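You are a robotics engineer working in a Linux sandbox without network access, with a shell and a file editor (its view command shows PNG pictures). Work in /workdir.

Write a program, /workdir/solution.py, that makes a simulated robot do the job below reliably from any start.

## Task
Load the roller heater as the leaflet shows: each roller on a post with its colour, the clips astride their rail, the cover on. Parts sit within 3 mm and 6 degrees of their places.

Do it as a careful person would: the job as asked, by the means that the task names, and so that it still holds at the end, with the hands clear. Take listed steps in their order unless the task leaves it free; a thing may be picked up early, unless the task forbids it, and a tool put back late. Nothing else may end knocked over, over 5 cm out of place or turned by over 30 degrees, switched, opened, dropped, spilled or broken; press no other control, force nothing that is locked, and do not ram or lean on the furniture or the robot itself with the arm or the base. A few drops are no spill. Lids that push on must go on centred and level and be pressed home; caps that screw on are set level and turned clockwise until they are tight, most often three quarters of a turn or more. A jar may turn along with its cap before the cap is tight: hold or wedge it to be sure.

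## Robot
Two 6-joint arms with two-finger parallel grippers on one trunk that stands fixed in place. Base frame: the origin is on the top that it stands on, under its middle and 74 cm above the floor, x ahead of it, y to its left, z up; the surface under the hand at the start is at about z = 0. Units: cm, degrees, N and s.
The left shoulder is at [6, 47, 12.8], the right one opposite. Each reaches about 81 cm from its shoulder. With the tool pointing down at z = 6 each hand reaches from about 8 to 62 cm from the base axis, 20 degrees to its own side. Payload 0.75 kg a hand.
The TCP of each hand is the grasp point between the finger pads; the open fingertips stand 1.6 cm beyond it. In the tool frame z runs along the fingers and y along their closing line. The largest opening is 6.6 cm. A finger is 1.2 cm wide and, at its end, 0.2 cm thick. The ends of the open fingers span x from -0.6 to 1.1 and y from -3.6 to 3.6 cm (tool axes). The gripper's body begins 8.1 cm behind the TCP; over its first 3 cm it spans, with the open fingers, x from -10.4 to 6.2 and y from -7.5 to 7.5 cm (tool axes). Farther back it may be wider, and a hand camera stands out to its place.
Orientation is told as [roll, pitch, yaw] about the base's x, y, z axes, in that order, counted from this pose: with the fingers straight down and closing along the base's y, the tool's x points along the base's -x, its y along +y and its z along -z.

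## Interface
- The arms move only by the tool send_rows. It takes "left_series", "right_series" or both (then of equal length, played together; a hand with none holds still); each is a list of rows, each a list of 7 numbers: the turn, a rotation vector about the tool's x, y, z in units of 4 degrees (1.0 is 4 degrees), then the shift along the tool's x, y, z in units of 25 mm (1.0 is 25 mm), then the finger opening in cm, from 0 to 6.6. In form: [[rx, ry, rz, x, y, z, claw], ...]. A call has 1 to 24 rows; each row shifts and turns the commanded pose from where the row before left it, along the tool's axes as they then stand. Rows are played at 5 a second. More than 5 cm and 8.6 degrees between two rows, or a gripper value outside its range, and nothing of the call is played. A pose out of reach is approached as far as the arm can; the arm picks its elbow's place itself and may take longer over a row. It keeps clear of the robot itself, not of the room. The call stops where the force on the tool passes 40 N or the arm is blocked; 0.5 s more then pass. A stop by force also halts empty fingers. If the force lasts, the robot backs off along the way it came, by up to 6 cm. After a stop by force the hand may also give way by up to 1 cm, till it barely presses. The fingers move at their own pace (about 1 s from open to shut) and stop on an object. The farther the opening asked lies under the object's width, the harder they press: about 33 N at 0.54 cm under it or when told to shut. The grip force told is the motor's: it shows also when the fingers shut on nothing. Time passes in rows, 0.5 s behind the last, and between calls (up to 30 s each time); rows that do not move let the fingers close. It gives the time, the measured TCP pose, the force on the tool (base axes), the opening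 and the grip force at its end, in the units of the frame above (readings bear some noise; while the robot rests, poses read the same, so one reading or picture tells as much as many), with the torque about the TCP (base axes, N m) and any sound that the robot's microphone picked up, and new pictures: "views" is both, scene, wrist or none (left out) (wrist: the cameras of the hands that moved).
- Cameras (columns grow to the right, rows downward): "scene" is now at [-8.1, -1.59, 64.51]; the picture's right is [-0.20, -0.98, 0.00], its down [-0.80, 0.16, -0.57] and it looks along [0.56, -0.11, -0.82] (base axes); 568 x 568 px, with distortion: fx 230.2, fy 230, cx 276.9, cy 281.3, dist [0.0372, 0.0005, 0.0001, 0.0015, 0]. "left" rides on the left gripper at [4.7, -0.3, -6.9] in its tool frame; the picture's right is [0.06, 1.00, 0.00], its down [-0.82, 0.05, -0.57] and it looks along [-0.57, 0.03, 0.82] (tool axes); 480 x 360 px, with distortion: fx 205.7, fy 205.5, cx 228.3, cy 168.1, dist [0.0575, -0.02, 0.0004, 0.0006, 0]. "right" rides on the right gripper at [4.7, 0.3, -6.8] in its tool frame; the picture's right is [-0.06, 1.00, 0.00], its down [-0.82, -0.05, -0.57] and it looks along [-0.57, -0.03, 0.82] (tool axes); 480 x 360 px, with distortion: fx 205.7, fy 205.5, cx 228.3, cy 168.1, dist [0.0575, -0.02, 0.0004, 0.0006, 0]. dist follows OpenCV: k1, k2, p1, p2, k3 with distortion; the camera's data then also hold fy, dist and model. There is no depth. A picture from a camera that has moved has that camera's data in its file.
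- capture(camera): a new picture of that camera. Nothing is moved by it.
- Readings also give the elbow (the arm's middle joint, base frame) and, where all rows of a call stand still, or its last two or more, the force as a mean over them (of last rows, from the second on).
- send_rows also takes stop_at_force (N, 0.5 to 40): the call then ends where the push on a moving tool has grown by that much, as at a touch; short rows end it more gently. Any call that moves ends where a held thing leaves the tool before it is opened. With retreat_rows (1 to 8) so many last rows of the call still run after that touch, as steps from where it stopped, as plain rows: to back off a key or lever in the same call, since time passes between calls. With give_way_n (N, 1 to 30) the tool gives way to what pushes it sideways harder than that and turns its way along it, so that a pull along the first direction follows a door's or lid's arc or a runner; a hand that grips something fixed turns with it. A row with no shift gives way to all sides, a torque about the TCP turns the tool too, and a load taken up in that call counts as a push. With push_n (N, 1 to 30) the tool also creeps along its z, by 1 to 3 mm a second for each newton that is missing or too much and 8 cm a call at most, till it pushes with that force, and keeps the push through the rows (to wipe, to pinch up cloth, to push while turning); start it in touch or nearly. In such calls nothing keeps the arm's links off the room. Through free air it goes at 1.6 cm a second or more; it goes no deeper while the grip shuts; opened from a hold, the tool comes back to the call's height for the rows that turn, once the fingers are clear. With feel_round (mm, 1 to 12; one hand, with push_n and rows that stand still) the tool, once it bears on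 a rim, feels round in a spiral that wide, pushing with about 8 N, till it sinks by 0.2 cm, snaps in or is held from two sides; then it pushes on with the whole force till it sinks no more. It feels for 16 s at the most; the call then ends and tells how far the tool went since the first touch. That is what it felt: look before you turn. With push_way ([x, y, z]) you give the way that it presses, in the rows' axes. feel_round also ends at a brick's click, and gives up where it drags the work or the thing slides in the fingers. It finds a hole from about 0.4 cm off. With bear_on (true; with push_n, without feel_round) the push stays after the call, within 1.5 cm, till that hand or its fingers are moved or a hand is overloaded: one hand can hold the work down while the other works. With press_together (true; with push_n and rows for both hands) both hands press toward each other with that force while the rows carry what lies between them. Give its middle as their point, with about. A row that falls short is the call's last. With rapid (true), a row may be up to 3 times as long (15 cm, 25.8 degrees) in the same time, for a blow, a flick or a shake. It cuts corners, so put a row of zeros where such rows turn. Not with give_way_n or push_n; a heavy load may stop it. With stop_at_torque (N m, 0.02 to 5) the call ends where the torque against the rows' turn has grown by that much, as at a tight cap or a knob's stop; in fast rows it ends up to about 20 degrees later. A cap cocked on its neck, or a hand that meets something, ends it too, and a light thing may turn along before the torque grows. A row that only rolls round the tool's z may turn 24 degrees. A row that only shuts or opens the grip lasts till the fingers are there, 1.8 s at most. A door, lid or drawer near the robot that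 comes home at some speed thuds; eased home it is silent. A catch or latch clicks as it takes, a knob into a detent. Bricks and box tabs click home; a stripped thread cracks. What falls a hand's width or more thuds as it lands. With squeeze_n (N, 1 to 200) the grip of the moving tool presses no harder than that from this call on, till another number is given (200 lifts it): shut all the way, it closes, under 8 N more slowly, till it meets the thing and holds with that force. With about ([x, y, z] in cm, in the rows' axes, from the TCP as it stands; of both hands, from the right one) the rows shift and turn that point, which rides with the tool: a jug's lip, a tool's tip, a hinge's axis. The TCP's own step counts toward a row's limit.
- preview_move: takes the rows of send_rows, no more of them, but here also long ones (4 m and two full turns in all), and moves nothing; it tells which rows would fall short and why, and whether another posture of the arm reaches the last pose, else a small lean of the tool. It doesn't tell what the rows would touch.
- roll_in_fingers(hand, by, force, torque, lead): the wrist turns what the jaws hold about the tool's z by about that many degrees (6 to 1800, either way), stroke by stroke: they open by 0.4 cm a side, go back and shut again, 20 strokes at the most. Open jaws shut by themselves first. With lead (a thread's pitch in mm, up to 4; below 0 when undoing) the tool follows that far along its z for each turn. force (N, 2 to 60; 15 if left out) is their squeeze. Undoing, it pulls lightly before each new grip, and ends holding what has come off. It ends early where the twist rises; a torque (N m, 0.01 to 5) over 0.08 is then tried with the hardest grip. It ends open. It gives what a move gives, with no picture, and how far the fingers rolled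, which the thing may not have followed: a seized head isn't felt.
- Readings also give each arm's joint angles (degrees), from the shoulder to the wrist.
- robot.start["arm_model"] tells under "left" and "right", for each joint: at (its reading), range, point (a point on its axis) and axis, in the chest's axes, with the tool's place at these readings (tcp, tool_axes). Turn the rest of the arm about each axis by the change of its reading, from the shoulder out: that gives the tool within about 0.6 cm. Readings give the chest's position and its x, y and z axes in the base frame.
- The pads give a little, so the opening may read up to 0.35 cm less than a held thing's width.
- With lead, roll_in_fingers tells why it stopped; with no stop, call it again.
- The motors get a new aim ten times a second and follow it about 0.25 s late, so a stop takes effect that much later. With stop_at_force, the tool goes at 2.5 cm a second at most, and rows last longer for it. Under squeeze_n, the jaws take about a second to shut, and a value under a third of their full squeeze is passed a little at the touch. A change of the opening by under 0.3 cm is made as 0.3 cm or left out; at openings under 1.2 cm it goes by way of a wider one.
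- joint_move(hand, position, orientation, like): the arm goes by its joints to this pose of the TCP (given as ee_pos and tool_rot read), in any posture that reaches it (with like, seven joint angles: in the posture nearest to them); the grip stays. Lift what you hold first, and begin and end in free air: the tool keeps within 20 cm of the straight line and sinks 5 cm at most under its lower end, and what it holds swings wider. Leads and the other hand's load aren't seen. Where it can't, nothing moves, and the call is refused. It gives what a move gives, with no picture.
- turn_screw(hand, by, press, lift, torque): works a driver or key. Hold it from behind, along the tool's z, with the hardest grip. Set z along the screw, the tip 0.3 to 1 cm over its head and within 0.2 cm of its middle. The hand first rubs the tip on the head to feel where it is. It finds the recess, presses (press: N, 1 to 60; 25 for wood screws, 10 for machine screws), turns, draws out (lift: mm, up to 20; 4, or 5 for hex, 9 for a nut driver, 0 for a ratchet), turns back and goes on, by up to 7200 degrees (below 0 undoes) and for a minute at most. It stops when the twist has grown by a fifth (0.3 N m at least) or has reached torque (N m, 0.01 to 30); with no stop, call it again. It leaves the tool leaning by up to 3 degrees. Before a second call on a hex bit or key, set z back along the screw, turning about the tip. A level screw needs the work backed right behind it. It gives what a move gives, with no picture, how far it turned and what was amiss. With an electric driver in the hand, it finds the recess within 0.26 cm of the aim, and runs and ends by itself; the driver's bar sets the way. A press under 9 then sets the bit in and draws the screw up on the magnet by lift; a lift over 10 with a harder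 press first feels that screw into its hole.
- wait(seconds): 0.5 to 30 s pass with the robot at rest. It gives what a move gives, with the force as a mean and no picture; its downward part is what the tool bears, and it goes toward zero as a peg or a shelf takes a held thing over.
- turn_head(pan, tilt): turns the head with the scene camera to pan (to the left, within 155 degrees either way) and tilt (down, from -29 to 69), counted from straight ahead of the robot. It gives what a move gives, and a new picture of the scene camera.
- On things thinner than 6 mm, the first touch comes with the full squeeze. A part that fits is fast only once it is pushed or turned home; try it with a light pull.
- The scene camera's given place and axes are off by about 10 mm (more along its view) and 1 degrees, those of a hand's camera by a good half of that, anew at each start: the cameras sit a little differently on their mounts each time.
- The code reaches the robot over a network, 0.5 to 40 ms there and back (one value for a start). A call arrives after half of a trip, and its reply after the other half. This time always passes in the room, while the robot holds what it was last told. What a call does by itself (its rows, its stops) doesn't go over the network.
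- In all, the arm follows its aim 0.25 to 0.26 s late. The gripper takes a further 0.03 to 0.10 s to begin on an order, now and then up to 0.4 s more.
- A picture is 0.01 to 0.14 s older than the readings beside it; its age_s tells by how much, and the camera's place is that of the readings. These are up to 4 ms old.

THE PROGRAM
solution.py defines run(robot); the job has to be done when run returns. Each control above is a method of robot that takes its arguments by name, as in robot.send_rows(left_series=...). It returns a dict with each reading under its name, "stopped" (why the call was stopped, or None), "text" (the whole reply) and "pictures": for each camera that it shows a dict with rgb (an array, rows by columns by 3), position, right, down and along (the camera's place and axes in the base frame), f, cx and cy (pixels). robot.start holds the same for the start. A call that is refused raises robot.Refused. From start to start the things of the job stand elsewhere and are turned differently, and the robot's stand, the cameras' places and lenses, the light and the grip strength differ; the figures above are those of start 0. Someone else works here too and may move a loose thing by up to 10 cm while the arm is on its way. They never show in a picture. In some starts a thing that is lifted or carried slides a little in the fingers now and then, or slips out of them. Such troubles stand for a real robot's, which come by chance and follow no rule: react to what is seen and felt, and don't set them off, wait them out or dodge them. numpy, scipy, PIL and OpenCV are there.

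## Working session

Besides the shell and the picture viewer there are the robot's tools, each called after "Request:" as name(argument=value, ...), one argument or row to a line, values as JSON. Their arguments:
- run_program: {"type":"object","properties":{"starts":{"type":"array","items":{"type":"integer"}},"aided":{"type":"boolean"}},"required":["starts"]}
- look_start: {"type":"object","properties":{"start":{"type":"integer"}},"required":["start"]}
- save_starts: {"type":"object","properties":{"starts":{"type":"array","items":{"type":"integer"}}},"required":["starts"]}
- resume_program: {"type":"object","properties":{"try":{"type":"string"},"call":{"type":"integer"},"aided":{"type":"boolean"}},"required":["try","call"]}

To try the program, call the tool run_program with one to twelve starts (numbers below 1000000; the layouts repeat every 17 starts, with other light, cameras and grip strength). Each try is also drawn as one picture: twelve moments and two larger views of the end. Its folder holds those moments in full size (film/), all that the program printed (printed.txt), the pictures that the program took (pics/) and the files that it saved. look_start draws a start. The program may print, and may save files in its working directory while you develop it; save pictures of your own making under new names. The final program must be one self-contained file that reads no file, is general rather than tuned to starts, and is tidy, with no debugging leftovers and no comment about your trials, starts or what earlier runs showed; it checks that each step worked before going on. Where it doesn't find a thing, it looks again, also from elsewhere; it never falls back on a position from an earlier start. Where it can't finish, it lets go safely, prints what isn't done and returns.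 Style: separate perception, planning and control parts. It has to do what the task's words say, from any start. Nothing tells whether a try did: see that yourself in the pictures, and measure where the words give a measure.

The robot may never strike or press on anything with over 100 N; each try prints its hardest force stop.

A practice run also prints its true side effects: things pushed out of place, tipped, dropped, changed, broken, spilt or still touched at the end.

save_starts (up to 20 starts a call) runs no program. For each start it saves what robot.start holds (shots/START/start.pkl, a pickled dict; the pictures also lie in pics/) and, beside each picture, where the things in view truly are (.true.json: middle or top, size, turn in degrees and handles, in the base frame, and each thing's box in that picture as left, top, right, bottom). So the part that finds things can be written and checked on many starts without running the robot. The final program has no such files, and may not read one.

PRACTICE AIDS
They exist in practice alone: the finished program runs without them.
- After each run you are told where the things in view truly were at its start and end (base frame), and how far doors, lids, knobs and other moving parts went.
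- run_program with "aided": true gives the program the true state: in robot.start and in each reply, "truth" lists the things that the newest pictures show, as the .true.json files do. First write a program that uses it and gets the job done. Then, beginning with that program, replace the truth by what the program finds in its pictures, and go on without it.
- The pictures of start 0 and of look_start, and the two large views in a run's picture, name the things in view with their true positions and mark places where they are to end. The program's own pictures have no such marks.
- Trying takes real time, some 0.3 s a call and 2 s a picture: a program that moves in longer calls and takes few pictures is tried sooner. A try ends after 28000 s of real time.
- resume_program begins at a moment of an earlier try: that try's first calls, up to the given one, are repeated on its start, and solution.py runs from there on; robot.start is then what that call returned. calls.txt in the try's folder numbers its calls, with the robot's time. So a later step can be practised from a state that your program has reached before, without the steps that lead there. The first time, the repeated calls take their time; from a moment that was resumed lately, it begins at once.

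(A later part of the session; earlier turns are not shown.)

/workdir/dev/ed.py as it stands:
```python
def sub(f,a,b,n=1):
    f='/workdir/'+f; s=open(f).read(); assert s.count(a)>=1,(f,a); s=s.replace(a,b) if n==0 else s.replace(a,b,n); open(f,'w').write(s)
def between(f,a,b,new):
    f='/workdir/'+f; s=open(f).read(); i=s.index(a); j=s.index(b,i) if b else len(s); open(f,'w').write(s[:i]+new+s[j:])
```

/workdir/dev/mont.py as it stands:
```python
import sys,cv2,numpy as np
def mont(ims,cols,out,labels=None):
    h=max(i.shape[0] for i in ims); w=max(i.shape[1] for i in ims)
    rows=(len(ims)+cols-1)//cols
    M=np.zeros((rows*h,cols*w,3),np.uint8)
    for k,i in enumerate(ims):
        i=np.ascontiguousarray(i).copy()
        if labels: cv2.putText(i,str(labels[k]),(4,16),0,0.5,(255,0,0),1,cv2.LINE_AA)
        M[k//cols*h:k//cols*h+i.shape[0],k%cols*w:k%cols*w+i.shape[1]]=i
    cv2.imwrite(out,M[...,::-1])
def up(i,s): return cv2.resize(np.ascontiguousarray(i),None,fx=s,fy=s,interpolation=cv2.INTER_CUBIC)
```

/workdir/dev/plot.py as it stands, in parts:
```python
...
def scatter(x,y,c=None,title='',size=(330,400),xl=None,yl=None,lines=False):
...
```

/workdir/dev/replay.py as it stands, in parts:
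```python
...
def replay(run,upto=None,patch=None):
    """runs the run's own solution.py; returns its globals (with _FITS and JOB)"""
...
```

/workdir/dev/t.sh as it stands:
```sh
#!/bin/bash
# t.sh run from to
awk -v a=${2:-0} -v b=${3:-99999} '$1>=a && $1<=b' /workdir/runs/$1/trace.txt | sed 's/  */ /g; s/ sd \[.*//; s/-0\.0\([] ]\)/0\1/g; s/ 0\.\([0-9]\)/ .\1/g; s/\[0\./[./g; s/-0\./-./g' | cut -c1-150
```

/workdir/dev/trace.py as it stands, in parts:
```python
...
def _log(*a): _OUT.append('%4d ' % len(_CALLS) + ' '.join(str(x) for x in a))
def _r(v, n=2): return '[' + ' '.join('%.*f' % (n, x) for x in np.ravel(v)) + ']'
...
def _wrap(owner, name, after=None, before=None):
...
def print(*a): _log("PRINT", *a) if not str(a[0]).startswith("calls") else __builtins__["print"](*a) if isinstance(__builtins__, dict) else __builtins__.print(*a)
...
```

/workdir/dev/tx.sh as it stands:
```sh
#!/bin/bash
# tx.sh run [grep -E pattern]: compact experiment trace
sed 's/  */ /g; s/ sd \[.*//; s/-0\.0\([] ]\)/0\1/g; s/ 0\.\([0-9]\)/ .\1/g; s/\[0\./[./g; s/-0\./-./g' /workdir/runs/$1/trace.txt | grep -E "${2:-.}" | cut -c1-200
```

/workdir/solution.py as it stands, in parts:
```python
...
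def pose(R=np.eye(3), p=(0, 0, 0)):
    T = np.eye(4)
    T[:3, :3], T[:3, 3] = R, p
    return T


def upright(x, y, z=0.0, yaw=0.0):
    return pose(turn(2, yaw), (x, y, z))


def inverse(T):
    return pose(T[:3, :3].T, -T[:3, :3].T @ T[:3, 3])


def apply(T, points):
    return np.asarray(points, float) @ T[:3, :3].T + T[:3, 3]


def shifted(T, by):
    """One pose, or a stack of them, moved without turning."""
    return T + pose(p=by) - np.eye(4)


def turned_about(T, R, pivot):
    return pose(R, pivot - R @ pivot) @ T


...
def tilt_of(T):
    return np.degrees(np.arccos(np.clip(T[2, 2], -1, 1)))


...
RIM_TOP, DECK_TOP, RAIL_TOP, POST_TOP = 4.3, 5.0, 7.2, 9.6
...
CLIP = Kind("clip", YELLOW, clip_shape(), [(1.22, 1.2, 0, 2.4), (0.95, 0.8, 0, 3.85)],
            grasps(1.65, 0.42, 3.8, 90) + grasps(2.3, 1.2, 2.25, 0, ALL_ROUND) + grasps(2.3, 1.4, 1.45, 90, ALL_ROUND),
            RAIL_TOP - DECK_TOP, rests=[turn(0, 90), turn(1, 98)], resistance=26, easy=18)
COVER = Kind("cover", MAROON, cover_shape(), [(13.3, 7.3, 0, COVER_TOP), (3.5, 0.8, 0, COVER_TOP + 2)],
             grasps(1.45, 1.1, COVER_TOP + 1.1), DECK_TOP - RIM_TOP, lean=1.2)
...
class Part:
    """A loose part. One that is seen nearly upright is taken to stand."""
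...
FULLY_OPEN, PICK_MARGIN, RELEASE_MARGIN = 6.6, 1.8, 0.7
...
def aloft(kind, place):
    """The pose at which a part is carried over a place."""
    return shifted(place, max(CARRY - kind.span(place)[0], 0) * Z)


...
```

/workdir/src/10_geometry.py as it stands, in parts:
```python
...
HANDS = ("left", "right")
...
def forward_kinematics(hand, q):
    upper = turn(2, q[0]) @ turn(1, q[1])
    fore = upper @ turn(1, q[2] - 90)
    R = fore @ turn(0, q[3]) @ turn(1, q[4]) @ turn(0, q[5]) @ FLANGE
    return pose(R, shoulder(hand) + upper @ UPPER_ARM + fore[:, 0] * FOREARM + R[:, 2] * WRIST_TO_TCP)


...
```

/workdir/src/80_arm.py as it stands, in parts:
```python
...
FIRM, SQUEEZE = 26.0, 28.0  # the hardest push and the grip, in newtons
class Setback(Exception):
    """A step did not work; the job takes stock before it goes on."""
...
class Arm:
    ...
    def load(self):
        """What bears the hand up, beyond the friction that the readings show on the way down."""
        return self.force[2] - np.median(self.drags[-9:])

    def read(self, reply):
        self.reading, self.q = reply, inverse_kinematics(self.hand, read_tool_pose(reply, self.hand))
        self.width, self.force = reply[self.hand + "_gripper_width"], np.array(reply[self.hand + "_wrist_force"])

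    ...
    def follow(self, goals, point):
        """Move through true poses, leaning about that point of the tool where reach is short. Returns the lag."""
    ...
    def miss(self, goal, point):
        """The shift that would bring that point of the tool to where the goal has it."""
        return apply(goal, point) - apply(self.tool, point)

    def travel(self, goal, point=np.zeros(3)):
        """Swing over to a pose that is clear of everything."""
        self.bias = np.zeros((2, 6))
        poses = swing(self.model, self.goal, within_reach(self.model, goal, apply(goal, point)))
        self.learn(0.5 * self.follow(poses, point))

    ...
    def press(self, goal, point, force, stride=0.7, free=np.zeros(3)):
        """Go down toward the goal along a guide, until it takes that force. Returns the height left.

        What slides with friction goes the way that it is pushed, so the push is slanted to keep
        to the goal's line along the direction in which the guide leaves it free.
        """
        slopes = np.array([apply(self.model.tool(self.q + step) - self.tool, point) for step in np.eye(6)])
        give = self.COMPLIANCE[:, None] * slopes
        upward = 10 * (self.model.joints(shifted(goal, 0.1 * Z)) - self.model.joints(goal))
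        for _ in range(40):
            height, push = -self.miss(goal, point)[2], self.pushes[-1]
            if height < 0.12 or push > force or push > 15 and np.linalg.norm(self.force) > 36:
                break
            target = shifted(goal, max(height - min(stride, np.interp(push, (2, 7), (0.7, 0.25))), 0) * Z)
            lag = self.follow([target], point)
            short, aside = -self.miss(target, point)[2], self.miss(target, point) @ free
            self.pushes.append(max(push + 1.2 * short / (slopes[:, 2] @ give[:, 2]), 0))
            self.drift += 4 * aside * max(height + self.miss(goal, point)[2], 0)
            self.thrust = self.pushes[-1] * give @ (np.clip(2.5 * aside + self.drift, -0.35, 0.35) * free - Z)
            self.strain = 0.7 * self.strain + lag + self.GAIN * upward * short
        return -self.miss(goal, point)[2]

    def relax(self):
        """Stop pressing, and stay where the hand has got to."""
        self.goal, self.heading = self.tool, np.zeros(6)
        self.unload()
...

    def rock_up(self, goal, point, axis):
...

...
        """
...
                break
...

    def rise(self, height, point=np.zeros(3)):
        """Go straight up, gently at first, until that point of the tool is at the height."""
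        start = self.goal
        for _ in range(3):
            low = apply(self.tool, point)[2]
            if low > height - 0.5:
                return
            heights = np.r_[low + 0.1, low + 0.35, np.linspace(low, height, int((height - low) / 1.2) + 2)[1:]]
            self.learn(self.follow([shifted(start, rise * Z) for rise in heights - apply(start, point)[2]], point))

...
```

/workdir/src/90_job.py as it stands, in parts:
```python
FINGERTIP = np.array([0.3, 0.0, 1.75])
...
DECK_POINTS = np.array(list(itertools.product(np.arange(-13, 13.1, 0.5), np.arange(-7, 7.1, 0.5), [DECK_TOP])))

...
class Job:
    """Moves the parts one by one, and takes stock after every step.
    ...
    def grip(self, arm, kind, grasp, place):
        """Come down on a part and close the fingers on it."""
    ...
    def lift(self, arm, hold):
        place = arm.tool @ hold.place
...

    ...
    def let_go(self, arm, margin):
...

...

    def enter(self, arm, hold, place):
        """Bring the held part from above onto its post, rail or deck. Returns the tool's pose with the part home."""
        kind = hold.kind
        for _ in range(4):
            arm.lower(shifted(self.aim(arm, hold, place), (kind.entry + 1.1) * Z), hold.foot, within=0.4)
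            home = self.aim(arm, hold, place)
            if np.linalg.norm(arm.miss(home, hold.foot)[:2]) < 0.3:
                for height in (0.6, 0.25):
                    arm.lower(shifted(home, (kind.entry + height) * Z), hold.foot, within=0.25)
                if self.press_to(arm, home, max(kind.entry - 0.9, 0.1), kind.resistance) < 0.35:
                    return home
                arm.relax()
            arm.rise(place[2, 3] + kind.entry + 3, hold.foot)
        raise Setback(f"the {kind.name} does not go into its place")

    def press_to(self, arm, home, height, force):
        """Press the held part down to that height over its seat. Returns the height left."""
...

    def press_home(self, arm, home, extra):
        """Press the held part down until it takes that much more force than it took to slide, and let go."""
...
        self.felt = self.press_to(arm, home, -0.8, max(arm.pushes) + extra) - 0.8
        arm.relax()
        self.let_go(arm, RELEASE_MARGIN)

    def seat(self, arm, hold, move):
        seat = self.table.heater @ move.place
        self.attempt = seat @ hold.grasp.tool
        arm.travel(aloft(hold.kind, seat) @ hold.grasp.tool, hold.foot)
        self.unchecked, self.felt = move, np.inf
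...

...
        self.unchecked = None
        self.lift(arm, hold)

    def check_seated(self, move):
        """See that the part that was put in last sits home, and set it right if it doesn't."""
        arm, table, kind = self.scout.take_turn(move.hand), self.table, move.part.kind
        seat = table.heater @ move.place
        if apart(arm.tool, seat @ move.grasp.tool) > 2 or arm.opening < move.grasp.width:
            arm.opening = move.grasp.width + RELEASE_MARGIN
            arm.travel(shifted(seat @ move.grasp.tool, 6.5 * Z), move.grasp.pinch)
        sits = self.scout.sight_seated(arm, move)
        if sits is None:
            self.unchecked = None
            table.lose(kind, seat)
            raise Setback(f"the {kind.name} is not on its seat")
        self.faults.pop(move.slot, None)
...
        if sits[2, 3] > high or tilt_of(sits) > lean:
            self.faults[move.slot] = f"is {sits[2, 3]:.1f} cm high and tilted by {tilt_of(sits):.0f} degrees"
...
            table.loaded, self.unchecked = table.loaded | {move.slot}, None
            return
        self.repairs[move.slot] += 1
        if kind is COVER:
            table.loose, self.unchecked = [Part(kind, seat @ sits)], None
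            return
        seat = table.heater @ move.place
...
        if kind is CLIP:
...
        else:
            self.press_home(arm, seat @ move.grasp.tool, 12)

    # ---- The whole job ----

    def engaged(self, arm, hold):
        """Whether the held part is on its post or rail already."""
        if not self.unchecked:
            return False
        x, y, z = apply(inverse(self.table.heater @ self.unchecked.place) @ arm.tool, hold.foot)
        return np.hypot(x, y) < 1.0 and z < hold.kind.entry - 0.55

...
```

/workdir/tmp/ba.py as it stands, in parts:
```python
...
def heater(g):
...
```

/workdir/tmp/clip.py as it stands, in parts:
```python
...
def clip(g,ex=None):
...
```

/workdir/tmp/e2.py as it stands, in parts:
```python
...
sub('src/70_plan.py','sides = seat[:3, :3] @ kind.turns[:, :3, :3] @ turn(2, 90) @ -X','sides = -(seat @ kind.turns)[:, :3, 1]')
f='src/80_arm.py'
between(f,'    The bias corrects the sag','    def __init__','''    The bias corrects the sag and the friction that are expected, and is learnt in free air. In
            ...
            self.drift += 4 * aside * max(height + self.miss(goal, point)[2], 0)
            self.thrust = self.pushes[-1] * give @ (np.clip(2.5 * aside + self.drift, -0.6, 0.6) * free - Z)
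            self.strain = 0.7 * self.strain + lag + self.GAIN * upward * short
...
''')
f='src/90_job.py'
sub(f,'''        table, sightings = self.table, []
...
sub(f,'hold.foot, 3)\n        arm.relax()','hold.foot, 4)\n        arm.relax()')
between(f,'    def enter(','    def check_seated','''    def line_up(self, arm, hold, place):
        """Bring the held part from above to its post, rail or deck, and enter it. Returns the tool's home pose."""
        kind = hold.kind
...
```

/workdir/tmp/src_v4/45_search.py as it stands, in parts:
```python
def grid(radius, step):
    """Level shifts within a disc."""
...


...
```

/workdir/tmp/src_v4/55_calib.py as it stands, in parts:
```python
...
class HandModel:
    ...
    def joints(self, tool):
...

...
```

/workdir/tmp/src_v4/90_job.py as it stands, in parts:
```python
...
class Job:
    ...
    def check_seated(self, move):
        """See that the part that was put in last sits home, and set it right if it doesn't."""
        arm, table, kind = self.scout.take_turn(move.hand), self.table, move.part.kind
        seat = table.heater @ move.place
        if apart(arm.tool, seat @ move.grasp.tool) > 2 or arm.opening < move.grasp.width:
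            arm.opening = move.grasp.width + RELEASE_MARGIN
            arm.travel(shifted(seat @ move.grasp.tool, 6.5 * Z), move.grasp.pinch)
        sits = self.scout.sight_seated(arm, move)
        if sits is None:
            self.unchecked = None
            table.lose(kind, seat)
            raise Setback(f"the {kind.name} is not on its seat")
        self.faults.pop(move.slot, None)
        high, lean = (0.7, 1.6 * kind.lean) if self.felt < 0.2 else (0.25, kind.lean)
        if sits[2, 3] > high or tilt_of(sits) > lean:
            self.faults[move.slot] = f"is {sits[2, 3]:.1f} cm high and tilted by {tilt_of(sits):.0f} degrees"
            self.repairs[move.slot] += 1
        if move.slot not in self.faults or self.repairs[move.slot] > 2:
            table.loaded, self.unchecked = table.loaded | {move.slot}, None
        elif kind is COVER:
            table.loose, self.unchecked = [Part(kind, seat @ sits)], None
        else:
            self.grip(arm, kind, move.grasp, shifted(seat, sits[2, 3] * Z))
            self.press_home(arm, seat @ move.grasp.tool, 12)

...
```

```bash
cd /workdir && cat > tmp/e3.py <<'E'
import sys; sys.path.insert(0,'dev')
from ed import *
f='src/80_arm.py'
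between(f,'    def rock_up(','    def rise(','''    def rock_up(self, goal, point, axis):
        """Work a tight part up toward the goal by rocking it about that point. Returns the height left.

        A plain pull would lift the light thing that the part sits on.
        """
        rolls = [Rotation.from_rotvec(np.radians(angle) * axis).as_matrix() for angle in (2.5, *5 * (5, 0, -5, 0))]
        for _ in range(14):
            height = self.miss(goal, point)[2]
            if height < 0:
                break
            pulled = shifted(goal, (1 - height) * Z)
            self.follow([turned_about(pulled, R, apply(pulled, point)) for R in rolls], point)
        return self.miss(goal, point)[2]

''')
sub(f,'np.clip(2.5 * aside + self.drift, -0.6, 0.6)','np.clip(2.5 * aside + self.drift, -0.35, 0.35)')
f='src/90_job.py'
sub(f,'DECK_POINTS =','SIDESTEPS = (0.0, 0.13, -0.13, 0.25, -0.25)  # along the rail, for each try at a clip\nDECK_POINTS =')
sub(f,'def line_up(self, arm, hold, place):\n        """Bring the held part from above to its post, rail or deck, and enter it. Returns the tool\'s home pose."""',
 'def enter(self, arm, hold, place):\n        """Bring the held part from above onto its post, rail or deck. Returns the tool\'s pose with the part home."""')
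between(f,'    def press_home(','    def check_seated','''    def press_home(self, arm, home, extra):
        """Press the held part down until it takes that much more force than it took to slide, and let go."""
        self.press_to(arm, home, 0.35, FIRM)
        self.felt = self.press_to(arm, home, -0.8, max(arm.pushes) + extra) - 0.8
        arm.relax()
        self.let_go(arm, RELEASE_MARGIN)

    def seat(self, arm, hold, move):
        seat = self.table.heater @ move.place
        self.attempt = seat @ hold.grasp.tool
        arm.travel(aloft(hold.kind, seat) @ hold.grasp.tool, hold.foot)
        self.unchecked, self.felt = move, np.inf
        sidestep = SIDESTEPS[self.repairs[move.slot]] if hold.kind is CLIP else 0
        self.press_home(arm, self.enter(arm, hold, move.place @ upright(0, sidestep)), 6)

    def draw_off(self, arm, hold):
        """Take the held clip off the rail again: once its teeth stand on a divider, no push brings it home."""
        clear = shifted(arm.tool, (DECK_TOP + CLIP.entry + 0.2 - apply(arm.tool, hold.foot)[2]) * Z)
        if arm.rock_up(clear, hold.foot, self.table.heater[:3, 0]) > 0.3:
            raise Setback("the clip does not come off its rail")
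        self.unchecked = None
        self.lift(arm, hold)

''')
between(f,'        high, lean = (0.7','    # ---- The whole job','''        high, lean = (0.55, 1.6 * kind.lean) if abs(self.felt) < 0.25 else (0.3, kind.lean)
        if sits[2, 3] > high or tilt_of(sits) > lean:
            self.faults[move.slot] = f"is {sits[2, 3]:.1f} cm high and tilted by {tilt_of(sits):.0f} degrees"
        if move.slot not in self.faults or self.repairs[move.slot] + 1 == len(SIDESTEPS):
            table.loaded, self.unchecked = table.loaded | {move.slot}, None
            return
        self.repairs[move.slot] += 1
        if kind is COVER:
            table.loose, self.unchecked = [Part(kind, seat @ sits)], None
            return
        seat = table.heater @ move.place
        self.grip(arm, kind, move.grasp, shifted(seat, sits[:3, 3] @ seat[:3, :3].T))
        if kind is CLIP:
            self.draw_off(arm, table.hold)
        else:
            self.press_home(arm, seat @ move.grasp.tool, 12)

''')
E
python3 tmp/e3.py; cat > tmp/x4.py <<'E'
class _Done(BaseException): pass
_run2=_run
def _run(p):
    try: _run2(p)
    except _Done: pass
Job.wind_up=lambda s: None
_adv=Job.advance
def _a2(self):
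    if len(self.table.loaded)>=_UNTIL: raise _Done
    _adv(self)
Job.advance=_a2
E
cat >> dev/trace.py <<'E'
_TRUTH = [None]
def _true_rel(job, hold, move):
    T = _TRUTH[0].truth
    if not T: return
    h = [t for t in T if 'heater' in t['name']]
    seat = job.table.heater @ move.place
    c = [t for t in T if 'clip' in t['name'] and np.hypot(*(np.array(t['centre'][:2]) - seat[:2, 3])) < 1.6]
    if h and c:
        H = upright(*h[0]['centre'][:2], 0, h[0]['yaw'])
        _log('    TRUE', 'heater', h[0]['centre'], h[0]['yaw'], 'clip', c[0]['centre'], c[0]['yaw'], 'rel', _r(apply(inverse(H @ move.place), c[0]['centre'])))
_wrap(_Proxy, '__init__', lambda o, s, r: _TRUTH.__setitem__(0, s))
_wrap(Job, 'aim', lambda o, s, arm, hold, place: hold.kind is CLIP and (_log('    AIM foot in seat', _r(-arm.miss(o, hold.foot) @ (s.table.heater @ place)[:3, :3]), 'sidestep', _r(place[:3, 3] - s.unchecked.place[:3, 3])), _true_rel(s, hold, s.unchecked)))
_wrap(Scout, 'sight_seated', lambda o, s, arm, m: m.part.kind is CLIP and _true_rel(s, None, m))
E
python3 dev/mkresume.py 018_start48 421 && cat tmp/x4.py >> solution.py && echo 'SIDESTEPS=(.3,-.3,0,.13,-.13);_UNTIL=12' >> solution.py
```

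```text
2115 solution.py
resume at call 421 loaded [0, 1, 2, 3, 4, 5, 6, 7, 8, 9]
```

Request:
resume_program(
  try="018_start48",
  call=421,
  aided=true,
)

```text
start 48: the program ran to its end; ended at 979 s after 352 calls; force stops 1, the hardest at 40 N; side effects: none; picture: runs/023_start48/film.png
truly, at the start (base frame, cm): roller heater middle [32.8, -2.8, 4.8], turned -2.0 degrees; large roller middle [46.3, 33.7, 3.7], turned 19.0 degrees; large roller middle [40.1, 23.0, 3.7], turned 22.0 degrees; large roller middle [38.6, 11.7, 3.1], turned -163.0 degrees; large roller middle [26.3, 36.5, 3.7], turned -90.0 degrees; medium roller middle [46.4, 25.7, 3.7], turned 15.0 degrees; medium roller middle [35.8, 37.0, 3.7], turned -90.0 degrees; medium roller middle [33.0, 11.8, 3.1], turned -91.0 degrees; small roller middle [46.4, 18.0, 3.7], turned -173.0 degrees; small roller middle [39.8, 30.0, 3.7], turned -90.0 degrees; small roller middle [32.7, 21.2, 3.7], turned -90.0 degrees; roller clip middle [23.6, -22.9, 2.5], turned 165.0 degrees; roller clip middle [32.7, -21.6, 2.5], turned -151.0 degrees; roller clip middle [26.8, -35.5, 2.5], turned -90.0 degrees; roller clip middle [24.3, -39.8, 2.5], turned 144.0 degrees; clear roller cover middle [43.4, -32.5, 5.7], turned -90.0 degrees
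truly, at the end (base frame, cm): roller heater middle [32.5, -1.9, 4.8], turned 3.0 degrees; large roller middle [32.2, 1.6, 8.1], turned 0.0 degrees; large roller middle [37.2, 1.9, 8.1], turned 58.0 degrees; large roller middle [22.2, 1.2, 8.1], turned 79.0 degrees; large roller middle [27.2, 1.4, 8.1], turned -156.0 degrees; medium roller middle [29.7, -5.8, 8.1], turned 14.0 degrees; medium roller middle [22.1, -6.1, 8.1], turned -158.0 degrees; medium roller middle [25.9, -5.9, 8.1], turned -52.0 degrees; small roller middle [36.2, -5.5, 8.1], turned -147.0 degrees; small roller middle [33.2, -5.6, 8.1], turned -79.0 degrees; small roller middle [39.3, -5.3, 8.1], turned -177.0 degrees; roller clip middle [42.7, 3.1, 6.9], turned -176.0 degrees; roller clip middle [32.7, -21.6, 2.5], turned -151.0 degrees; roller clip middle [26.8, -35.5, 2.5], turned -90.0 degrees; roller clip middle [42.8, 0.1, 7.0], turned -177.0 degrees; clear roller cover middle [43.4, -32.5, 5.7], turned -90.0 degrees
calls 352 | 79 SETBACK the left arm stopped short: stopped in row 21 (left hand): the force on the too | 104 SETBACK the clip does not come off its rail
```

```bash
cd /workdir && dev/tx.sh 023_start48 'PLAN|AIM|TRUE|pressed|SITS|SETB|NONE|find heater' | cut -c1-140; dev/t.sh 023_start48 66 110 | cut -c1-120
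```

```text
 0 PLAN ('right', 'clip', 'held', 'grasp', 0, 'pitch 8', 'slot', None, '[12.0 6.0 .0]', 'tilt 0', 'cost 7.3')
 9 pressed to 4 N, left .50 miss [-.04 -.16] push 4 max 4
 12 PLAN ('left', 'clip', '[12.0 6.2 1.8]', 'grasp', 2, 'pitch 16', 'slot', 13, '[10.4 4.5 5.0]', 'tilt 0', 'cost 2.1')
 28 PLAN ('left', 'clip', 'held', 'grasp', 0, 'pitch 16', 'slot', 13, '[10.4 4.5 5.0]', 'tilt 0', 'cost 1.8')
 30 AIM foot in seat [-.18 -.09 8.13] sidestep [.00 -.30 .00]
 30 TRUE heater [32.8, -2.8, 4.8] -2.0 clip [43.5, 1.2, 15.1] 178.0 rel [-.15 .13 10.10]
 35 AIM foot in seat [.06 -.08 2.65] sidestep [.00 -.30 .00]
 35 TRUE heater [32.8, -2.8, 4.8] -2.0 clip [43.3, 1.1, 9.6] 178.0 rel [.04 .24 4.60]
 48 pressed to 26 N, left .09 miss [.02 -.04] push 10 max 10
 62 pressed to 26 N, left .30 miss [.00 -.00] push 23 max 23
 62 pressed to 26 N, left 1.45 miss [.00 -.00] push 23 max 23
 66 SITS 13 [3.0 .4 .3][-.01 .35 .81]
 66 TRUE heater [32.8, -2.8, 4.8] -2.0 clip [43.3, 1.1, 7.7] 178.0 rel [.04 .24 2.70]
 79 SETBACK the left arm stopped short: stopped in row 21 (left hand): the force on the tool passed its limit at 40 N (the readings are from
 84 SITS 13 [4.3 -1.3 -1.2][-.01 .66 1.19]
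 84 TRUE heater [32.7, -2.5, 4.8] .0 clip [43.2, 1.3, 8.0] 178.0 rel [-.10 .70 3.00]
 104 SETBACK the clip does not come off its rail
 108 PLAN ('left', 'clip', 'held', 'grasp', 0, 'pitch 16', 'slot', 13, '[10.4 4.5 5.0]', 'tilt 0', 'cost 1.8')
 110 fit heater NONE
 110 find heater 99/110 s0.00 at [31.92 -1.41 .02] yaw 4.3 tilt .0 d [0 0 5.8][-.27 1.22 .02]
 110 AIM foot in seat [-.66 1.80 8.50] sidestep [.00 .00 .00]
 115 AIM foot in seat [-.08 .11 3.60] sidestep [.00 .00 .00]
 115 TRUE heater [32.6, -1.5, 4.8] 4.0 clip [42.7, 3.6, 10.5] -176.0 rel [-.03 .12 5.50]
 129 pressed to 26 N, left -.17 miss [-.01 -.01] push 8 max 9
 134 pressed to 26 N, left .11 miss [.01 .17] push 10 max 10
 139 pressed to 16 N, left 1.22 miss [.05 .05] push 17 max 17
 143 SITS 13 [-4.5 0 .1][-.01 -.13 .57]
 143 TRUE heater [32.6, -1.5, 4.8] 4.0 clip [42.6, 3.8, 7.5] -176.0 rel [.05 -.09 2.50]
 159 PLAN ('left', 'clip', 'held', 'grasp', 0, 'pitch 16', 'slot', 13, '[10.4 4.5 5.0]', 'tilt 0', 'cost 1.5')
 161 AIM foot in seat [-.32 .17 8.44] sidestep [.00 -.13 .00]
 161 TRUE heater [32.4, -1.4, 4.8] 5.0 clip [42.7, 3.6, 15.4] -176.0 rel [-.30 .42 10.40]
 165 AIM foot in seat [.10 -.17 3.46] sidestep [.00 -.13 .00]
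 165 TRUE heater [32.4, -1.4, 4.8] 5.0 clip [42.3, 3.9, 10.4] -175.0 rel [.08 .08 5.40]
 179 pressed to 26 N, left .09 miss [.01 -.01] push 9 max 9
 190 pressed to 26 N, left -.47 miss [.08 -.13] push 14 max 17
 197 pressed to 23 N, left .67 miss [-.02 .02] push 23 max 23
 201 SITS 13 [-.8 .3 .5][-.01 -.01 .04]
 201 TRUE heater [32.4, -1.4, 4.8] 5.0 clip [42.4, 3.9, 6.9] -175.0 rel [-.02 .09 1.90]
 201 PLAN ('right', 'clip', '[23.7 -39.5 2.4]', 'grasp', 2, 'pitch 16', 'slot', 12, '[10.4 1.5 5.0]', 'tilt 0', 'cost 4.2')
 216 PLAN ('right', 'clip', 'held', 'grasp', 0, 'pitch 16', 'slot', 12, '[10.4 1.5 5.0]', 'tilt 0', 'cost 3.9')
 218 AIM foot in seat [-.36 -.13 8.30] sidestep [.00 .30 .00]
 218 TRUE heater [32.4, -1.4, 4.8] 5.0 clip [42.2, 1.0, 15.3] -175.0 rel [-.43 .04 10.30]
 222 AIM foot in seat [-.63 -.52 3.49] sidestep [.00 .30 .00]
 222 TRUE heater [32.4, -1.4, 4.8] 5.0 clip [42.0, .8, 10.3] -175.0 rel [-.64 -.15 5.30]
 224 AIM foot in seat [.16 .04 4.76] sidestep [.00 .30 .00]
 224 TRUE heater [32.4, -1.4, 4.8] 5.0 clip [42.7, 1.2, 11.7] -175.0 rel [.09 .19 6.70]
 227 AIM foot in seat [-.13 -.15 2.12] sidestep [.00 .30 .00]
 227 TRUE heater [32.4, -1.4, 4.8] 5.0 clip [42.5, 1.1, 9.0] -175.0 rel [-.12 .11 4.00]
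 237 pressed to 26 N, left .10 miss [.03 -.02] push 8 max 8
 252 pressed to 26 N, left .48 miss [.03 .02] push 23 max 23
 252 pressed to 26 N, left 1.63 miss [.03 .02] push 23 max 23
 256 SITS 12 [.2 -.1 .3][-.01 .15 1.24]
 256 TRUE heater [32.4, -1.5, 4.8] 5.0 clip [42.6, 1.3, 7.7] -175.0 rel [.01 .40 2.70]
 265 PLAN ('right', 'clip', 'held', 'grasp', 0, 'pitch 16', 'slot', 12, '[10.4 1.5 5.0]', 'tilt 0', 'cost 3.9')
 267 AIM foot in seat [-.16 .47 7.18] sidestep [.00 -.30 .00]
 267 TRUE heater [32.4, -1.6, 4.8] 4.0 clip [42.4, .8, 14.1] -176.0 rel [-.26 .20 9.10]
 271 AIM foot in seat [-.02 -.25 2.06] sidestep [.00 -.30 .00]
 271 TRUE heater [32.4, -1.6, 4.8] 4.0 clip [42.7, .2, 8.9] -176.0 rel [.00 -.42 3.90]
 278 pressed to 26 N, left -.28 miss [-.07 -.00] push 2 max 5
 297 pressed to 26 N, left .16 miss [-.02 -.01] push 21 max 21
 297 pressed to 26 N, left 1.31 miss [-.02 -.01] push 21 max 21
 301 SITS 12 [-3.6 .7 .4][-.01 -.51 .86]
 301 TRUE heater [32.4, -1.8, 4.8] 3.0 clip [42.7, .1, 7.5] -176.0 rel [-.01 -.14 2.50]
 314 PLAN ('right', 'clip', 'held', 'grasp', 0, 'pitch 16', 'slot', 12, '[10.4 1.5 5.0]', 'tilt 0', 'cost 3.8')
 316 AIM foot in seat [-.49 .74 8.34] sidestep [.00 .00 .00]
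 316 TRUE heater [32.5, -1.9, 4.8] 3.0 clip [42.3, .8, 15.3] -177.0 rel [-.47 .68 10.30]
 321 AIM foot in seat [-.16 -.06 2.81] sidestep [.00 .00 .00]
 321 TRUE heater [32.5, -1.9, 4.8] 3.0 clip [42.6, .1, 9.7] -177.0 rel [-.21 -.03 4.70]
 334 pressed to 26 N, left -.06 miss [.02 .06] push 7 max 8
 339 pressed to 26 N, left .10 miss [-.01 -.01] push 8 max 9
 347 pressed to 15 N, left .82 miss [.03 -.03] push 15 max 15
 352 SITS 12 [-2.0 -.2 -.2][-.00 -.26 .26]
 352 TRUE heater [32.5, -1.9, 4.8] 3.0 clip [42.8, .1, 7.0] -177.0 rel [-.01 -.04 2.00]
 66 fit heater 143/182 s0.00 at [32.13 -2.62 .00] yaw -1.6 tilt .1 d [.0 .1 -.1][-.02 .01 .00]
 66 fit clip 122/135 s0.84 at [42.66 1.23 5.81] yaw 178.7 tilt 2.9 d [3.0 .4 .3][-.01 .35 .81]
 66 SITS 13 [3.0 .4 .3][-.01 .35 .81]
 66 TRUE heater [32.8, -2.8, 4.8] -2.0 clip [43.3, 1.1, 7.7] 178.0 rel [.04 .24 2.70]
 67 go l [42.71 1.23 12.93] miss [-.2 .1 .1] [-.04 .01 -.30] b-1.2 F [19 -21 4] w 2.32
 68 go l [42.71 1.26 11.61] miss [0 .1 .2] [-.04 -.02 -.23] b-1.5 F [19 -22 4] w 2.32
 69 go l [42.62 1.28 10.90] miss [.5 .1 -.2] [.05 -.04 -.11] b-1.5 F [17 -20 2] w 2.32
 70 go l [42.73 1.35 10.17] miss [.1 .2 -.5] [-.06 -.11 .03] b-.8 F [3 -3 6] w 2.32
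 71 go l [42.59 1.33 9.11] miss [-.5 -.4 .0] [.08 -.08 .50] b-.5 F [-3 3 2] w 2.32
 72 fingers .0 -> 1.81
 73 go l [42.59 1.45 5.79] miss [-.5 -.6 .0] [.07 -.16 .57] b-.8 F [-15 17 -7] w 1.61
 74 go l [42.53 1.49 6.03] miss [-.8 -.8 -.2] [.13 -.20 .76] b-.8 F [-18 20 -10] w 1.61
 75 go l [42.55 1.41 6.28] miss [-.6 -.7 0] [.10 -.12 .75] b-.8 F [-19 20 -10] w 1.61
 76 go l [42.46 1.53 6.53] miss [-.9 -.9 -.1] [.20 -.24 .76] b-.8 F [-19 20 -13] w 1.62
 77 go l [42.47 1.45 6.77] miss [-1.0 -1.0 .2] [.19 -.16 .76] b-.8 F [-19 20 -13] w 1.62
 78 go l [42.33 1.54 6.93] miss [-.7 -1.1 .1] [.33 -.26 .84] b-.8 F [-18 22 -13] w 1.62
 79 STOPPED stopped in row 21 (left hand): the force on the tool passed its limit at 40 N (the readings are from after t
 79 SETBACK the left arm stopped short: stopped in row 21 (left hand): the force on the tool passed its limit at 40 N (t
 79 PRINT the left arm stopped short: stopped in row 21 (left hand): the force on the tool passed its limit at 40 N (the
 79 RECOVER
 80 fingers .0 -> 1.62
 81 fingers 2.3200000000000003 -> 2.32
 82 go l [42.70 .91 15.94] miss [.7 1.4 -.1] [-.15 .29 -1.44] b0.0 F [-14 16 -6] w 2.32
 83 CHECK_SEATED
 84 fit heater 141/180 s0.00 at [32.13 -2.49 .08] yaw -.4 tilt .1 d [.1 0 1.1][-.03 .15 .08]
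 84 fit clip 122/132 s0.91 at [42.57 1.26 6.28] yaw 178.3 tilt 4.4 d [4.3 -1.3 -1.2][-.01 .66 1.19]
 84 SITS 13 [4.3 -1.3 -1.2][-.01 .66 1.19]
 84 TRUE heater [32.7, -2.5, 4.8] .0 clip [43.2, 1.3, 8.0] 178.0 rel [-.10 .70 3.00]
 85 go l [42.96 .84 13.27] miss [.3 .2 -.4] [-.30 .08 -.30] b0.0 F [19 -20 5] w 2.32
 86 go l [42.61 .98 11.60] miss [.0 0 .3] [.05 -.05 .14] b-.4 F [20 -21 4] w 2.32
 87 go l [42.62 .97 11.09] miss [.1 0 .2] [.04 -.04 -.19] b-.8 F [2 -2 2] w 2.32
 88 go l [42.68 .95 10.45] miss [.2 .2 .0] [-.02 -.03 -.06] b-.8 F [7 -8 4] w 2.32
 89 go l [42.70 .95 9.90] miss [.2 .2 -.1] [-.04 -.03 .09] b-.6 F [8 -8 4] w 2.32
 90 fingers .0 -> 1.67
 91 go l [42.40 1.31 6.15] miss [-.3 -.4 -.1] [.28 -.29 1.00] b-.4 F [-14 15 -0] w 1.64
 92 go l [42.37 1.28 6.15] miss [-.2 -.4 -.4] [.31 -.27 .99] b-.4 F [-13 14 2] w 1.62
 93 go l [42.35 1.22 6.29] miss [-.1 -.5 -.4] [.33 -.21 .86] b-.4 F [-15 16 -3] w 1.62
 94 go l [42.33 1.23 6.39] miss [-.4 -.5 -.2] [.35 -.21 .90] b-.4 F [-14 16 -3] w 1.62
 95 go l [42.32 1.19 6.55] miss [0 -.5 -.3] [.37 -.17 .84] b-.4 F [-14 16 -2] w 1.62
 96 go l [42.28 1.30 6.56] miss [-.6 -.6 -.3] [.40 -.28 .99] b-.4 F [-15 17 -4] w 1.62
 97 go l [42.28 1.14 6.67] miss [-.1 -.7 -.3] [.40 -.12 .89] b-.4 F [-13 15 -3] w 1.61
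 98 go l [42.25 1.14 6.79] miss [-.2 -.6 -.3] [.43 -.12 .89] b-.4 F [-15 16 -2] w 1.61
 99 go l [42.27 1.12 6.89] miss [-.2 -.6 -.1] [.42 -.11 .90] b-.4 F [-14 15 -2] w 1.61
 100 go l [42.25 1.31 6.89] miss [-.7 -.8 -.3] [.43 -.29 .99] b-.4 F [-14 16 -2] w 1.61
 101 go l [42.19 1.06 6.89] miss [0 -.4 -.1] [.50 -.04 1.00] b-.4 F [-14 16 -3] w 1.61
 102 go l [42.20 1.19 6.94] miss [-.5 -.6 -.2] [.49 -.18 .95] b-.4 F [-15 17 -1] w 1.61
 103 go l [42.14 1.34 6.96] miss [-.4 -.6 -.3] [.54 -.33 .98] b-.4 F [-15 17 -2] w 1.61
 104 go l [42.16 1.11 6.93] miss [-.2 -.6 -.3] [.53 -.09 1.03] b-.4 F [-14 16 -3] w 1.61
 104 SETBACK the clip does not come off its rail
 104 PRINT the clip does not come off its rail
 104 RECOVER
 105 fingers .0 -> 1.61
 106 go l [42.35 1.03 12.15] miss [-.9 -1.2 -.1] [.34 -.02 1.38] b-.4 F [-18 20 -9] w 1.61
 107 go l [42.63 .96 13.51] miss [-.1 0 -.4] [.05 .06 .01] b-.2 F [12 -14 4] w 1.61
 108 PLAN ('left', 'clip', 'held', 'grasp', 0, 'pitch 16', 'slot', 13, '[10.4 4.5 5.0]', 'tilt 0', 'cost 1.8')
 108 SEAT
 109 go l [42.72 1.56 13.44] miss [-.1 .3 -.1] [-.06 .03 .06] b0.0 F [11 -14 2] w 1.61
 110 held clip 81/108 s0.72 at [42.74 2.11 13.52] yaw 179.2 tilt 1.9 d [2.0 .1 .7][-.00 -.53 .04]
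 110 fit heater NONE
 110 find heater 99/110 s0.00 at [31.92 -1.41 .02] yaw 4.3 tilt .0 d [0 0 5.8][-.27 1.22 .02]
 110 AIM foot in seat [-.66 1.80 8.50] sidestep [.00 .00 .00]
```

```bash
cd /workdir && cat > dev/lagdata.py <<'E'
"""lagdata.py run...: per follow: commanded, wanted, measured joints"""
import sys,pickle; sys.path.insert(0,'dev')
import replay, numpy as np, inspect
for run in sys.argv[1:]:
    D=[]
    def patch(G):
        last={}
        def before(s,goals,point): last['q']=s.q.copy()
        def after(o,s,goals,point):
            mode=[f.function for f in inspect.stack(0)[2:4]][0]
            h=G['JOB'].table.hold
            D.append(dict(k=len(G['_CALLS']),hand=s.hand,mode=mode,cmd=G['inverse_kinematics'](s.hand,s.command),T=s.command,want=s.model.joints(s.goal),q=s.q.copy(),q0=last['q'],head=s.heading.copy(),held=h.kind.name if h and h.hand==s.hand else '',n=len(goals),F=s.force,stops=sum('STOPPED' in l for l in G['_OUT'])))
        G['_wrap'](G['Arm'],'follow',after,before)
    replay.replay(run,None,patch); pickle.dump(D,open(f'tmp/lag_{run}.pkl','wb')); print(run,len(D),set(d['mode'] for d in D))
E
(python3 dev/lagdata.py 018_start39 018_start42 018_start44 & python3 dev/lagdata.py 018_start47 018_start48 018_start46; wait)
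```

```text
018_start39 550 {'travel', 'rise', 'press', 'lower', 'relax'}
018_start42 518 {'travel', 'rise', 'press', 'lower', 'relax'}
018_start44 638 {'travel', 'rise', 'press', 'lower', 'relax'}
018_start47 506 {'press', 'rise', 'travel', 'relax', 'lower'}
018_start48 605 {'press', 'rise', 'travel', 'relax', 'lower'}
018_start46 168 {'press', 'rise', 'travel', 'relax', 'lower'}
```

```bash
cd /workdir && cat > tmp/l1.py <<'E'
import sys; sys.path.insert(0,'dev')
from load import *
def feats(hand,q):
    T=forward_kinematics(hand,q); a=np.radians(q); ah=np.array([np.cos(a[0]),np.sin(a[0]),0])
    el=30*np.sin(a[1])+6*np.cos(a[1]); fo=30*np.cos(a[1]+a[2]-np.pi/2); to=20*T[:3,2]@ah
    return el,fo,to
for run in sys.argv[1:]:
    D=pickle.load(open(f'tmp/lag_{run}.pkl','rb'))
    for hand in HANDS:
        S=[d for d in D if d['hand']==hand and d['mode'] in('travel','lower','rise') and not d['stops'] and d['held']!='cover' and d['F'][2]<11]
        if len(S)<30: continue
        lag=np.array([d['cmd']-d['q'] for d in S]); mv=np.array([d['q']-d['q0'] for d in S]); hd=np.array([d['head'] for d in S]); Fe=np.array([feats(hand,d['q']) for d in S])
        s=run[-2:]+hand[0]
        for j in (1,2):
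            ok=(np.abs(mv[:,j])>.3)&(np.sign(mv[:,j])==hd[:,j]); r=Fe.sum(1) if j==1 else Fe[:,1:].sum(1); r0=(40,25)[j-1]
            A=np.c_[np.ones(len(S)),(r-r0)/20,hd[:,j],hd[:,j]*(r-r0)/20][ok]; y=lag[ok,j]; w=np.ones(len(y))
            for _ in range(8): c=np.linalg.lstsq(A*w[:,None],y*w,rcond=None)[0]; e=y-A@c; w=1/np.sqrt(1+(e/.25)**2)
            s+=' | q%d n%d %s mad %.2f p95 %.2f'%(j+1,ok.sum(),np.round(c,2),np.median(np.abs(e)),np.percentile(np.abs(e),95))
        print(s)
        o=''
        for j in (0,3,4,5):
            ok=(np.abs(mv[:,j])>.3)&(np.sign(mv[:,j])==hd[:,j]); A=np.c_[np.ones(len(S)),hd[:,j]][ok]; c=np.linalg.lstsq(A,lag[ok,j],rcond=None)[0]; o+=' q%d %s mad %.2f'%(j+1,np.round(c,2),np.median(np.abs(lag[ok,j]-A@c)))
        print('       ',o)
E
python3 tmp/l1.py 018_start39 018_start42 018_start44 018_start47 018_start48 018_start46
```

```text
39l | q2 n155 [-1.08 -0.75  1.03  0.22] mad 0.18 p95 0.59 | q3 n177 [-0.4  -0.76  0.58  0.36] mad 0.23 p95 0.96
         q1 [0.07 0.18] mad 0.14 q4 [-0.23  0.12] mad 0.25 q5 [-0.32  0.41] mad 0.24 q6 [0.18 0.08] mad 0.20
39r | q2 n92 [-1.07 -0.86  1.09  0.21] mad 0.17 p95 0.45 | q3 n101 [-0.76  0.66  0.9  -0.75] mad 0.19 p95 0.93
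         q1 [-0.08  0.23] mad 0.16 q4 [0.29 0.22] mad 0.34 q5 [-0.44  0.39] mad 0.32 q6 [-0.21  0.23] mad 0.17
42l | q2 n169 [-1.01 -0.55  1.01  0.2 ] mad 0.19 p95 0.56 | q3 n187 [-0.86  0.18  0.62  0.39] mad 0.30 p95 1.58
         q1 [0.05 0.22] mad 0.17 q4 [-0.05  0.18] mad 0.22 q5 [-0.19  0.42] mad 0.28 q6 [-0.1   0.23] mad 0.17
42r | q2 n114 [-1.12 -0.75  1.15  0.28] mad 0.19 p95 0.56 | q3 n126 [-0.5  -0.47  0.48  0.05] mad 0.28 p95 1.00
         q1 [-0.22  0.32] mad 0.22 q4 [0.2  0.31] mad 0.33 q5 [-0.32  0.42] mad 0.34 q6 [-0.3   0.22] mad 0.27
44l | q2 n144 [-1.22 -0.68  1.16  0.33] mad 0.13 p95 0.41 | q3 n171 [-0.67  0.46  0.51  0.3 ] mad 0.21 p95 0.77
         q1 [0.19 0.29] mad 0.10 q4 [-0.15  0.18] mad 0.26 q5 [-0.18  0.31] mad 0.18 q6 [0.15 0.23] mad 0.22
47l | q2 n150 [-1.24 -0.58  1.04  0.26] mad 0.16 p95 0.67 | q3 n176 [-0.99  0.46  0.94 -0.72] mad 0.23 p95 1.00
         q1 [-0.04  0.25] mad 0.18 q4 [0.02 0.13] mad 0.27 q5 [-0.08  0.44] mad 0.24 q6 [-0.05  0.13] mad 0.18
47r | q2 n45 [-1.33 -0.72  1.21  0.31] mad 0.14 p95 0.40 | q3 n48 [-0.74  0.61  0.63  0.36] mad 0.26 p95 0.92
         q1 [-0.22  0.43] mad 0.12 q4 [0.26 0.45] mad 0.45 q5 [-0.28  0.41] mad 0.20 q6 [-0.25  0.48] mad 0.26
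48l | q2 n154 [-1.54 -0.74  1.12  0.31] mad 0.12 p95 0.47 | q3 n173 [-0.56  0.53  0.59 -0.01] mad 0.18 p95 0.81
         q1 [0.06 0.33] mad 0.11 q4 [0.14 0.19] mad 0.33 q5 [-0.35  0.33] mad 0.19 q6 [-0.12  0.21] mad 0.19
48r | q2 n58 [-1.15 -0.75  1.15  0.19] mad 0.14 p95 0.41 | q3 n66 [-0.79  0.5   1.05 -1.54] mad 0.24 p95 0.71
         q1 [-0.07  0.35] mad 0.19 q4 [0.1  0.29] mad 0.33 q5 [-0.4   0.43] mad 0.37 q6 [-0.07  0.32] mad 0.25
46l | q2 n52 [-1.14 -0.73  1.2   0.24] mad 0.12 p95 0.54 | q3 n52 [-0.18 -0.82  0.8  -0.41] mad 0.19 p95 0.68
         q1 [0.12 0.3 ] mad 0.22 q4 [-0.02  0.19] mad 0.15 q5 [-0.49  0.4 ] mad 0.21 q6 [0.14 0.17] mad 0.16
```

```bash
cd /workdir && dev/t.sh 023_start48 216 232 | grep " go " | cut -c1-120; dev/t.sh 023_start48 265 275 | grep " go "| cut -c1-120;  dev/t.sh 023_start48 115 140 | grep " go "| cut -c1-120
```

```text
 216 go r [23.55 -39.56 13.61] miss [-.2 -.3 -.9] [.22 -.12 -.11] b0.0 F [2 2 -9] w 1.65
 217 go r [41.50 1.10 13.27] miss [.3 -.5 -.1] [.42 .07 .23] b0.0 F [-16 -19 -9] w 1.65
 219 go r [41.93 1.86 11.20] miss [-1.0 .7 .1] [-.01 -.34 -.31] b0.4 F [3 4 6] w 1.65
 220 go r [41.87 1.78 9.46] miss [.0 -.1 0] [.05 -.25 .46] b1.4 F [-8 -9 -2] w 1.64
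 221 go r [41.32 1.08 8.35] miss [1.4 -1.2 -.1] [.60 .45 .41] b0.0 F [20 25 5] w 1.64
 223 go r [42.03 1.41 9.92] miss [-.3 .2 .1] [-.09 .05 .28] b0.8 F [-19 -22 -7] w 1.64
 225 go r [41.83 1.46 8.97] miss [.1 .0 -.6] [.06 -.02 .19] b1.7 F [-16 -20 -6] w 1.64
 226 go r [41.73 1.29 7.30] miss [.8 -.7 .1] [.15 .14 1.10] b1.6 F [14 14 18] w 1.64
 228 go r [41.98 1.30 7.12] miss [.2 -.2 .0] [-.07 .14 -.06] b1.6 F [-18 -23 -5] w 1.64
 229 go r [41.91 1.31 7.14] miss [-.1 .2 .4] [.01 .12 -.22] b0 P0.4 dr0.08 F [14 15 1] w 1.64
 230 go r [41.99 1.33 7.09] miss [.4 .1 -.3] [-.07 .11 -.15] b1.6 P1.8 dr0.08 F [-16 -24 1] w 1.62
 231 go r [41.88 1.42 6.90] miss [-.3 .1 .1] [.04 .02 -.01] b0 P2.7 dr0.10 F [22 23 6] w 1.62
 232 go r [41.96 1.39 6.91] miss [.1 -.1 -.1] [-.04 .05 -.20] b1.6 P2.8 dr0.11 F [-17 -23 2] w 1.62
 265 go r [41.79 1.39 14.70] miss [-.9 .5 -.2] [.07 -.12 -1.20] b0.5 F [-2 -1 -6] w 1.69
 266 go r [41.65 1.06 12.53] miss [.5 -.7 .1] [.29 .08 .97] b0.0 F [12 12 6] w 1.69
 268 go r [41.66 .65 10.08] miss [.2 -.2 -.3] [.37 -.00 .28] b0.3 F [-3 -2 1] w 1.69
 269 go r [41.82 .53 8.82] miss [.5 -.5 .0] [.21 .12 .55] b1.2 F [-19 -21 -7] w 1.69
 270 go r [42.02 .40 7.04] miss [.6 -.7 .1] [.02 .25 1.29] b1.4 F [11 13 10] w 1.69
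 272 go r [42.03 .34 7.17] miss [.1 .3 .2] [.02 .25 -.22] b0.0 F [10 11 -3] w 1.69
 273 go r [42.24 .61 7.02] miss [.1 -.1 -.4] [-.19 -.03 -.05] b1.4 P1.4 dr0.00 F [-18 -22 0] w 1.69
 274 go r [42.18 .68 7.01] miss [-.7 .4 .4] [-.13 -.09 -.19] b0.0 P1.7 dr-.01 F [27 27 3] w 1.69
 275 go r [42.22 .39 6.98] miss [.4 .1 .2] [-.17 .19 -.17] b1.4 P2.9 dr-.01 F [-15 -21 2] w 1.69
 116 go l [41.84 3.85 7.78] miss [-.4 -.3 .1] [.08 .05 .08] b0.2 F [16 -18 3] w 1.61
 117 go l [41.97 3.85 7.51] miss [.2 .2 -.2] [-.05 .04 -.09] b-.3 F [15 -19 1] w 1.61
 118 go l [41.99 3.87 7.49] miss [.2 .2 -.2] [-.07 .02 -.18] b0.2 F [-2 2 1] w 1.61
 119 go l [41.88 3.98 6.91] miss [-.4 -.3 .5] [.04 -.09 .39] b0.3 P1.3 dr0.00 F [-2 3 3] w 1.61
 120 go l [41.97 3.99 6.93] miss [.3 .2 -.6] [-.05 -.10 -.22] b-.1 P0.0 dr-.21 F [15 -16 4] w 1.61
 121 go l [42.03 3.88 6.86] miss [.2 .2 -.2] [-.11 .01 -.13] b0.3 P1.6 dr-.21 F [-16 20 1] w 1.61
 122 go l [41.99 3.83 6.86] miss [.1 .1 .2] [-.07 .07 -.19] b0.3 P2.5 dr-.21 F [-2 5 8] w 1.61
 123 go l [41.98 3.81 6.86] miss [.2 .1 0] [-.06 .08 -.21] b0.1 P3.8 dr-.20 F [12 -12 16] w 1.61
 124 go l [41.95 3.81 6.85] miss [.3 .2 -.1] [-.03 .08 -.19] b0.2 P5.3 dr-.20 F [8 -8 12] w 1.6
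 125 go l [41.90 3.84 6.82] miss [.1 .4 .2] [.02 .05 -.17] b0.3 P6.6 dr-.20 F [2 -1 11] w 1.6
 126 go l [41.90 3.86 6.81] miss [-.1 .1 .2] [.02 .04 -.19] b0.3 P7.8 dr-.19 F [-8 9 10] w 1.6
 127 go l [41.90 3.86 6.57] miss [.0 -.2 0] [.02 .03 .04] b0.2 P9.1 dr-.19 F [10 -9 17] w 1.6
 128 go l [41.91 3.90 6.43] miss [.1 -.1 -.2] [.01 -.00 -.06] b0.0 P8.8 dr-.16 F [5 -7 9] w 1.6
 129 go l [41.93 3.90 6.10] miss [.0 .1 0] [-.01 -.01 .17] b0.2 P9.2 dr-.16 F [11 -10 16] w 1.6
 130 go l [41.93 3.90 6.01] miss [.0 .2 .0] [-.01 .00 -.11] b0.3 P8.0 dr-.18 F [4 -1 15] w 1.6
 131 go l [41.93 3.85 5.82] miss [.1 .2 .1] [-.01 .05 -.01] b0.3 P8.8 dr-.18 F [7 -5 17] w 1.6
 132 go l [41.93 3.89 5.55] miss [.1 0 .1] [-.01 .00 .07] b0.3 P8.8 dr-.14 F [2 -3 14] w 1.6
 133 go l [41.92 3.90 5.52] miss [.0 -.1 .1] [-.00 -.01 -.17] b0.3 P8.4 dr-.13 F [-1 3 14] w 1.6
 134 go l [41.91 3.72 5.43] miss [.3 .2 -.2] [.01 .17 -.11] b0.3 P9.6 dr-.14 F [13 -10 20] w 1.6
 135 go l [41.89 3.75 5.43] miss [.3 .1 .1] [.03 .15 -.20] b0.3 P10.3 dr-.07 F [4 -14 16] w 1.6
 136 go l [41.88 3.85 5.40] miss [.1 0 .1] [.04 .04 -.17] b0.3 P11.8 dr-.07 F [4 -13 17] w 1.6
 137 go l [41.88 3.84 5.40] miss [.2 .1 0] [.04 .06 -.20] b0.3 P12.9 dr-.07 F [14 -19 25] w 1.6
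 138 go l [41.89 3.85 5.39] miss [.2 .2 -.1] [.03 .05 -.20] b0.3 P14.3 dr-.07 F [-8 3 15] w 1.6
 139 go l [41.87 3.85 5.39] miss [-.2 -.2 .0] [.05 .05 -.20] b0.3 P15.7 dr-.07 F [-6 3 16] w 1.6
 140 go l [41.96 3.05 9.62] miss [0 .1 .1] [-.01 -.01 -.04] b0.1 F [-1 1 -3] w 1.6
```

```bash
cd /workdir && cat > tmp/l2.py <<'E'
import sys; sys.path.insert(0,'dev')
from load import *
import matplotlib; matplotlib.use('Agg'); import matplotlib.pyplot as plt
runs=sys.argv[1:]
fig,ax=plt.subplots(2,len(runs),figsize=(3.2*len(runs),7),squeeze=False)
for a,run in zip(ax.T,runs):
    D=pickle.load(open(f'tmp/lag_{run}.pkl','rb'))
    for b,hand in zip(a,HANDS):
        S=[d for d in D if d['hand']==hand and d['mode'] in('travel','lower','rise') and not d['stops']]
        if not S: continue
        q=np.array([d['q'] for d in S]); lag=np.array([d['cmd']-d['q'] for d in S]); mv=np.array([d['q']-d['q0'] for d in S])
        b.scatter(q[:,2],lag[:,2],c=np.clip(mv[:,2],-1,1),cmap='coolwarm',s=9); b.set_title(run+hand); b.set_ylim(-7,7); b.grid()
plt.tight_layout(); plt.savefig('tmp/l2.png',dpi=75)
E
python3 tmp/l2.py 018_start39 018_start42 018_start44 018_start47 018_start48
```

```text
Traceback (most recent call last):
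  File "/workdir/tmp/l2.py", line 3, in <module>
    import matplotlib; matplotlib.use('Agg'); import matplotlib.pyplot as plt
    ^^^^^^^^^^^^^^^^^
ModuleNotFoundError: No module named 'matplotlib'
```

View /workdir/tmp/l2.png

```text
The path /workdir/tmp/l2.png does not exist. Please provide a valid path.
```

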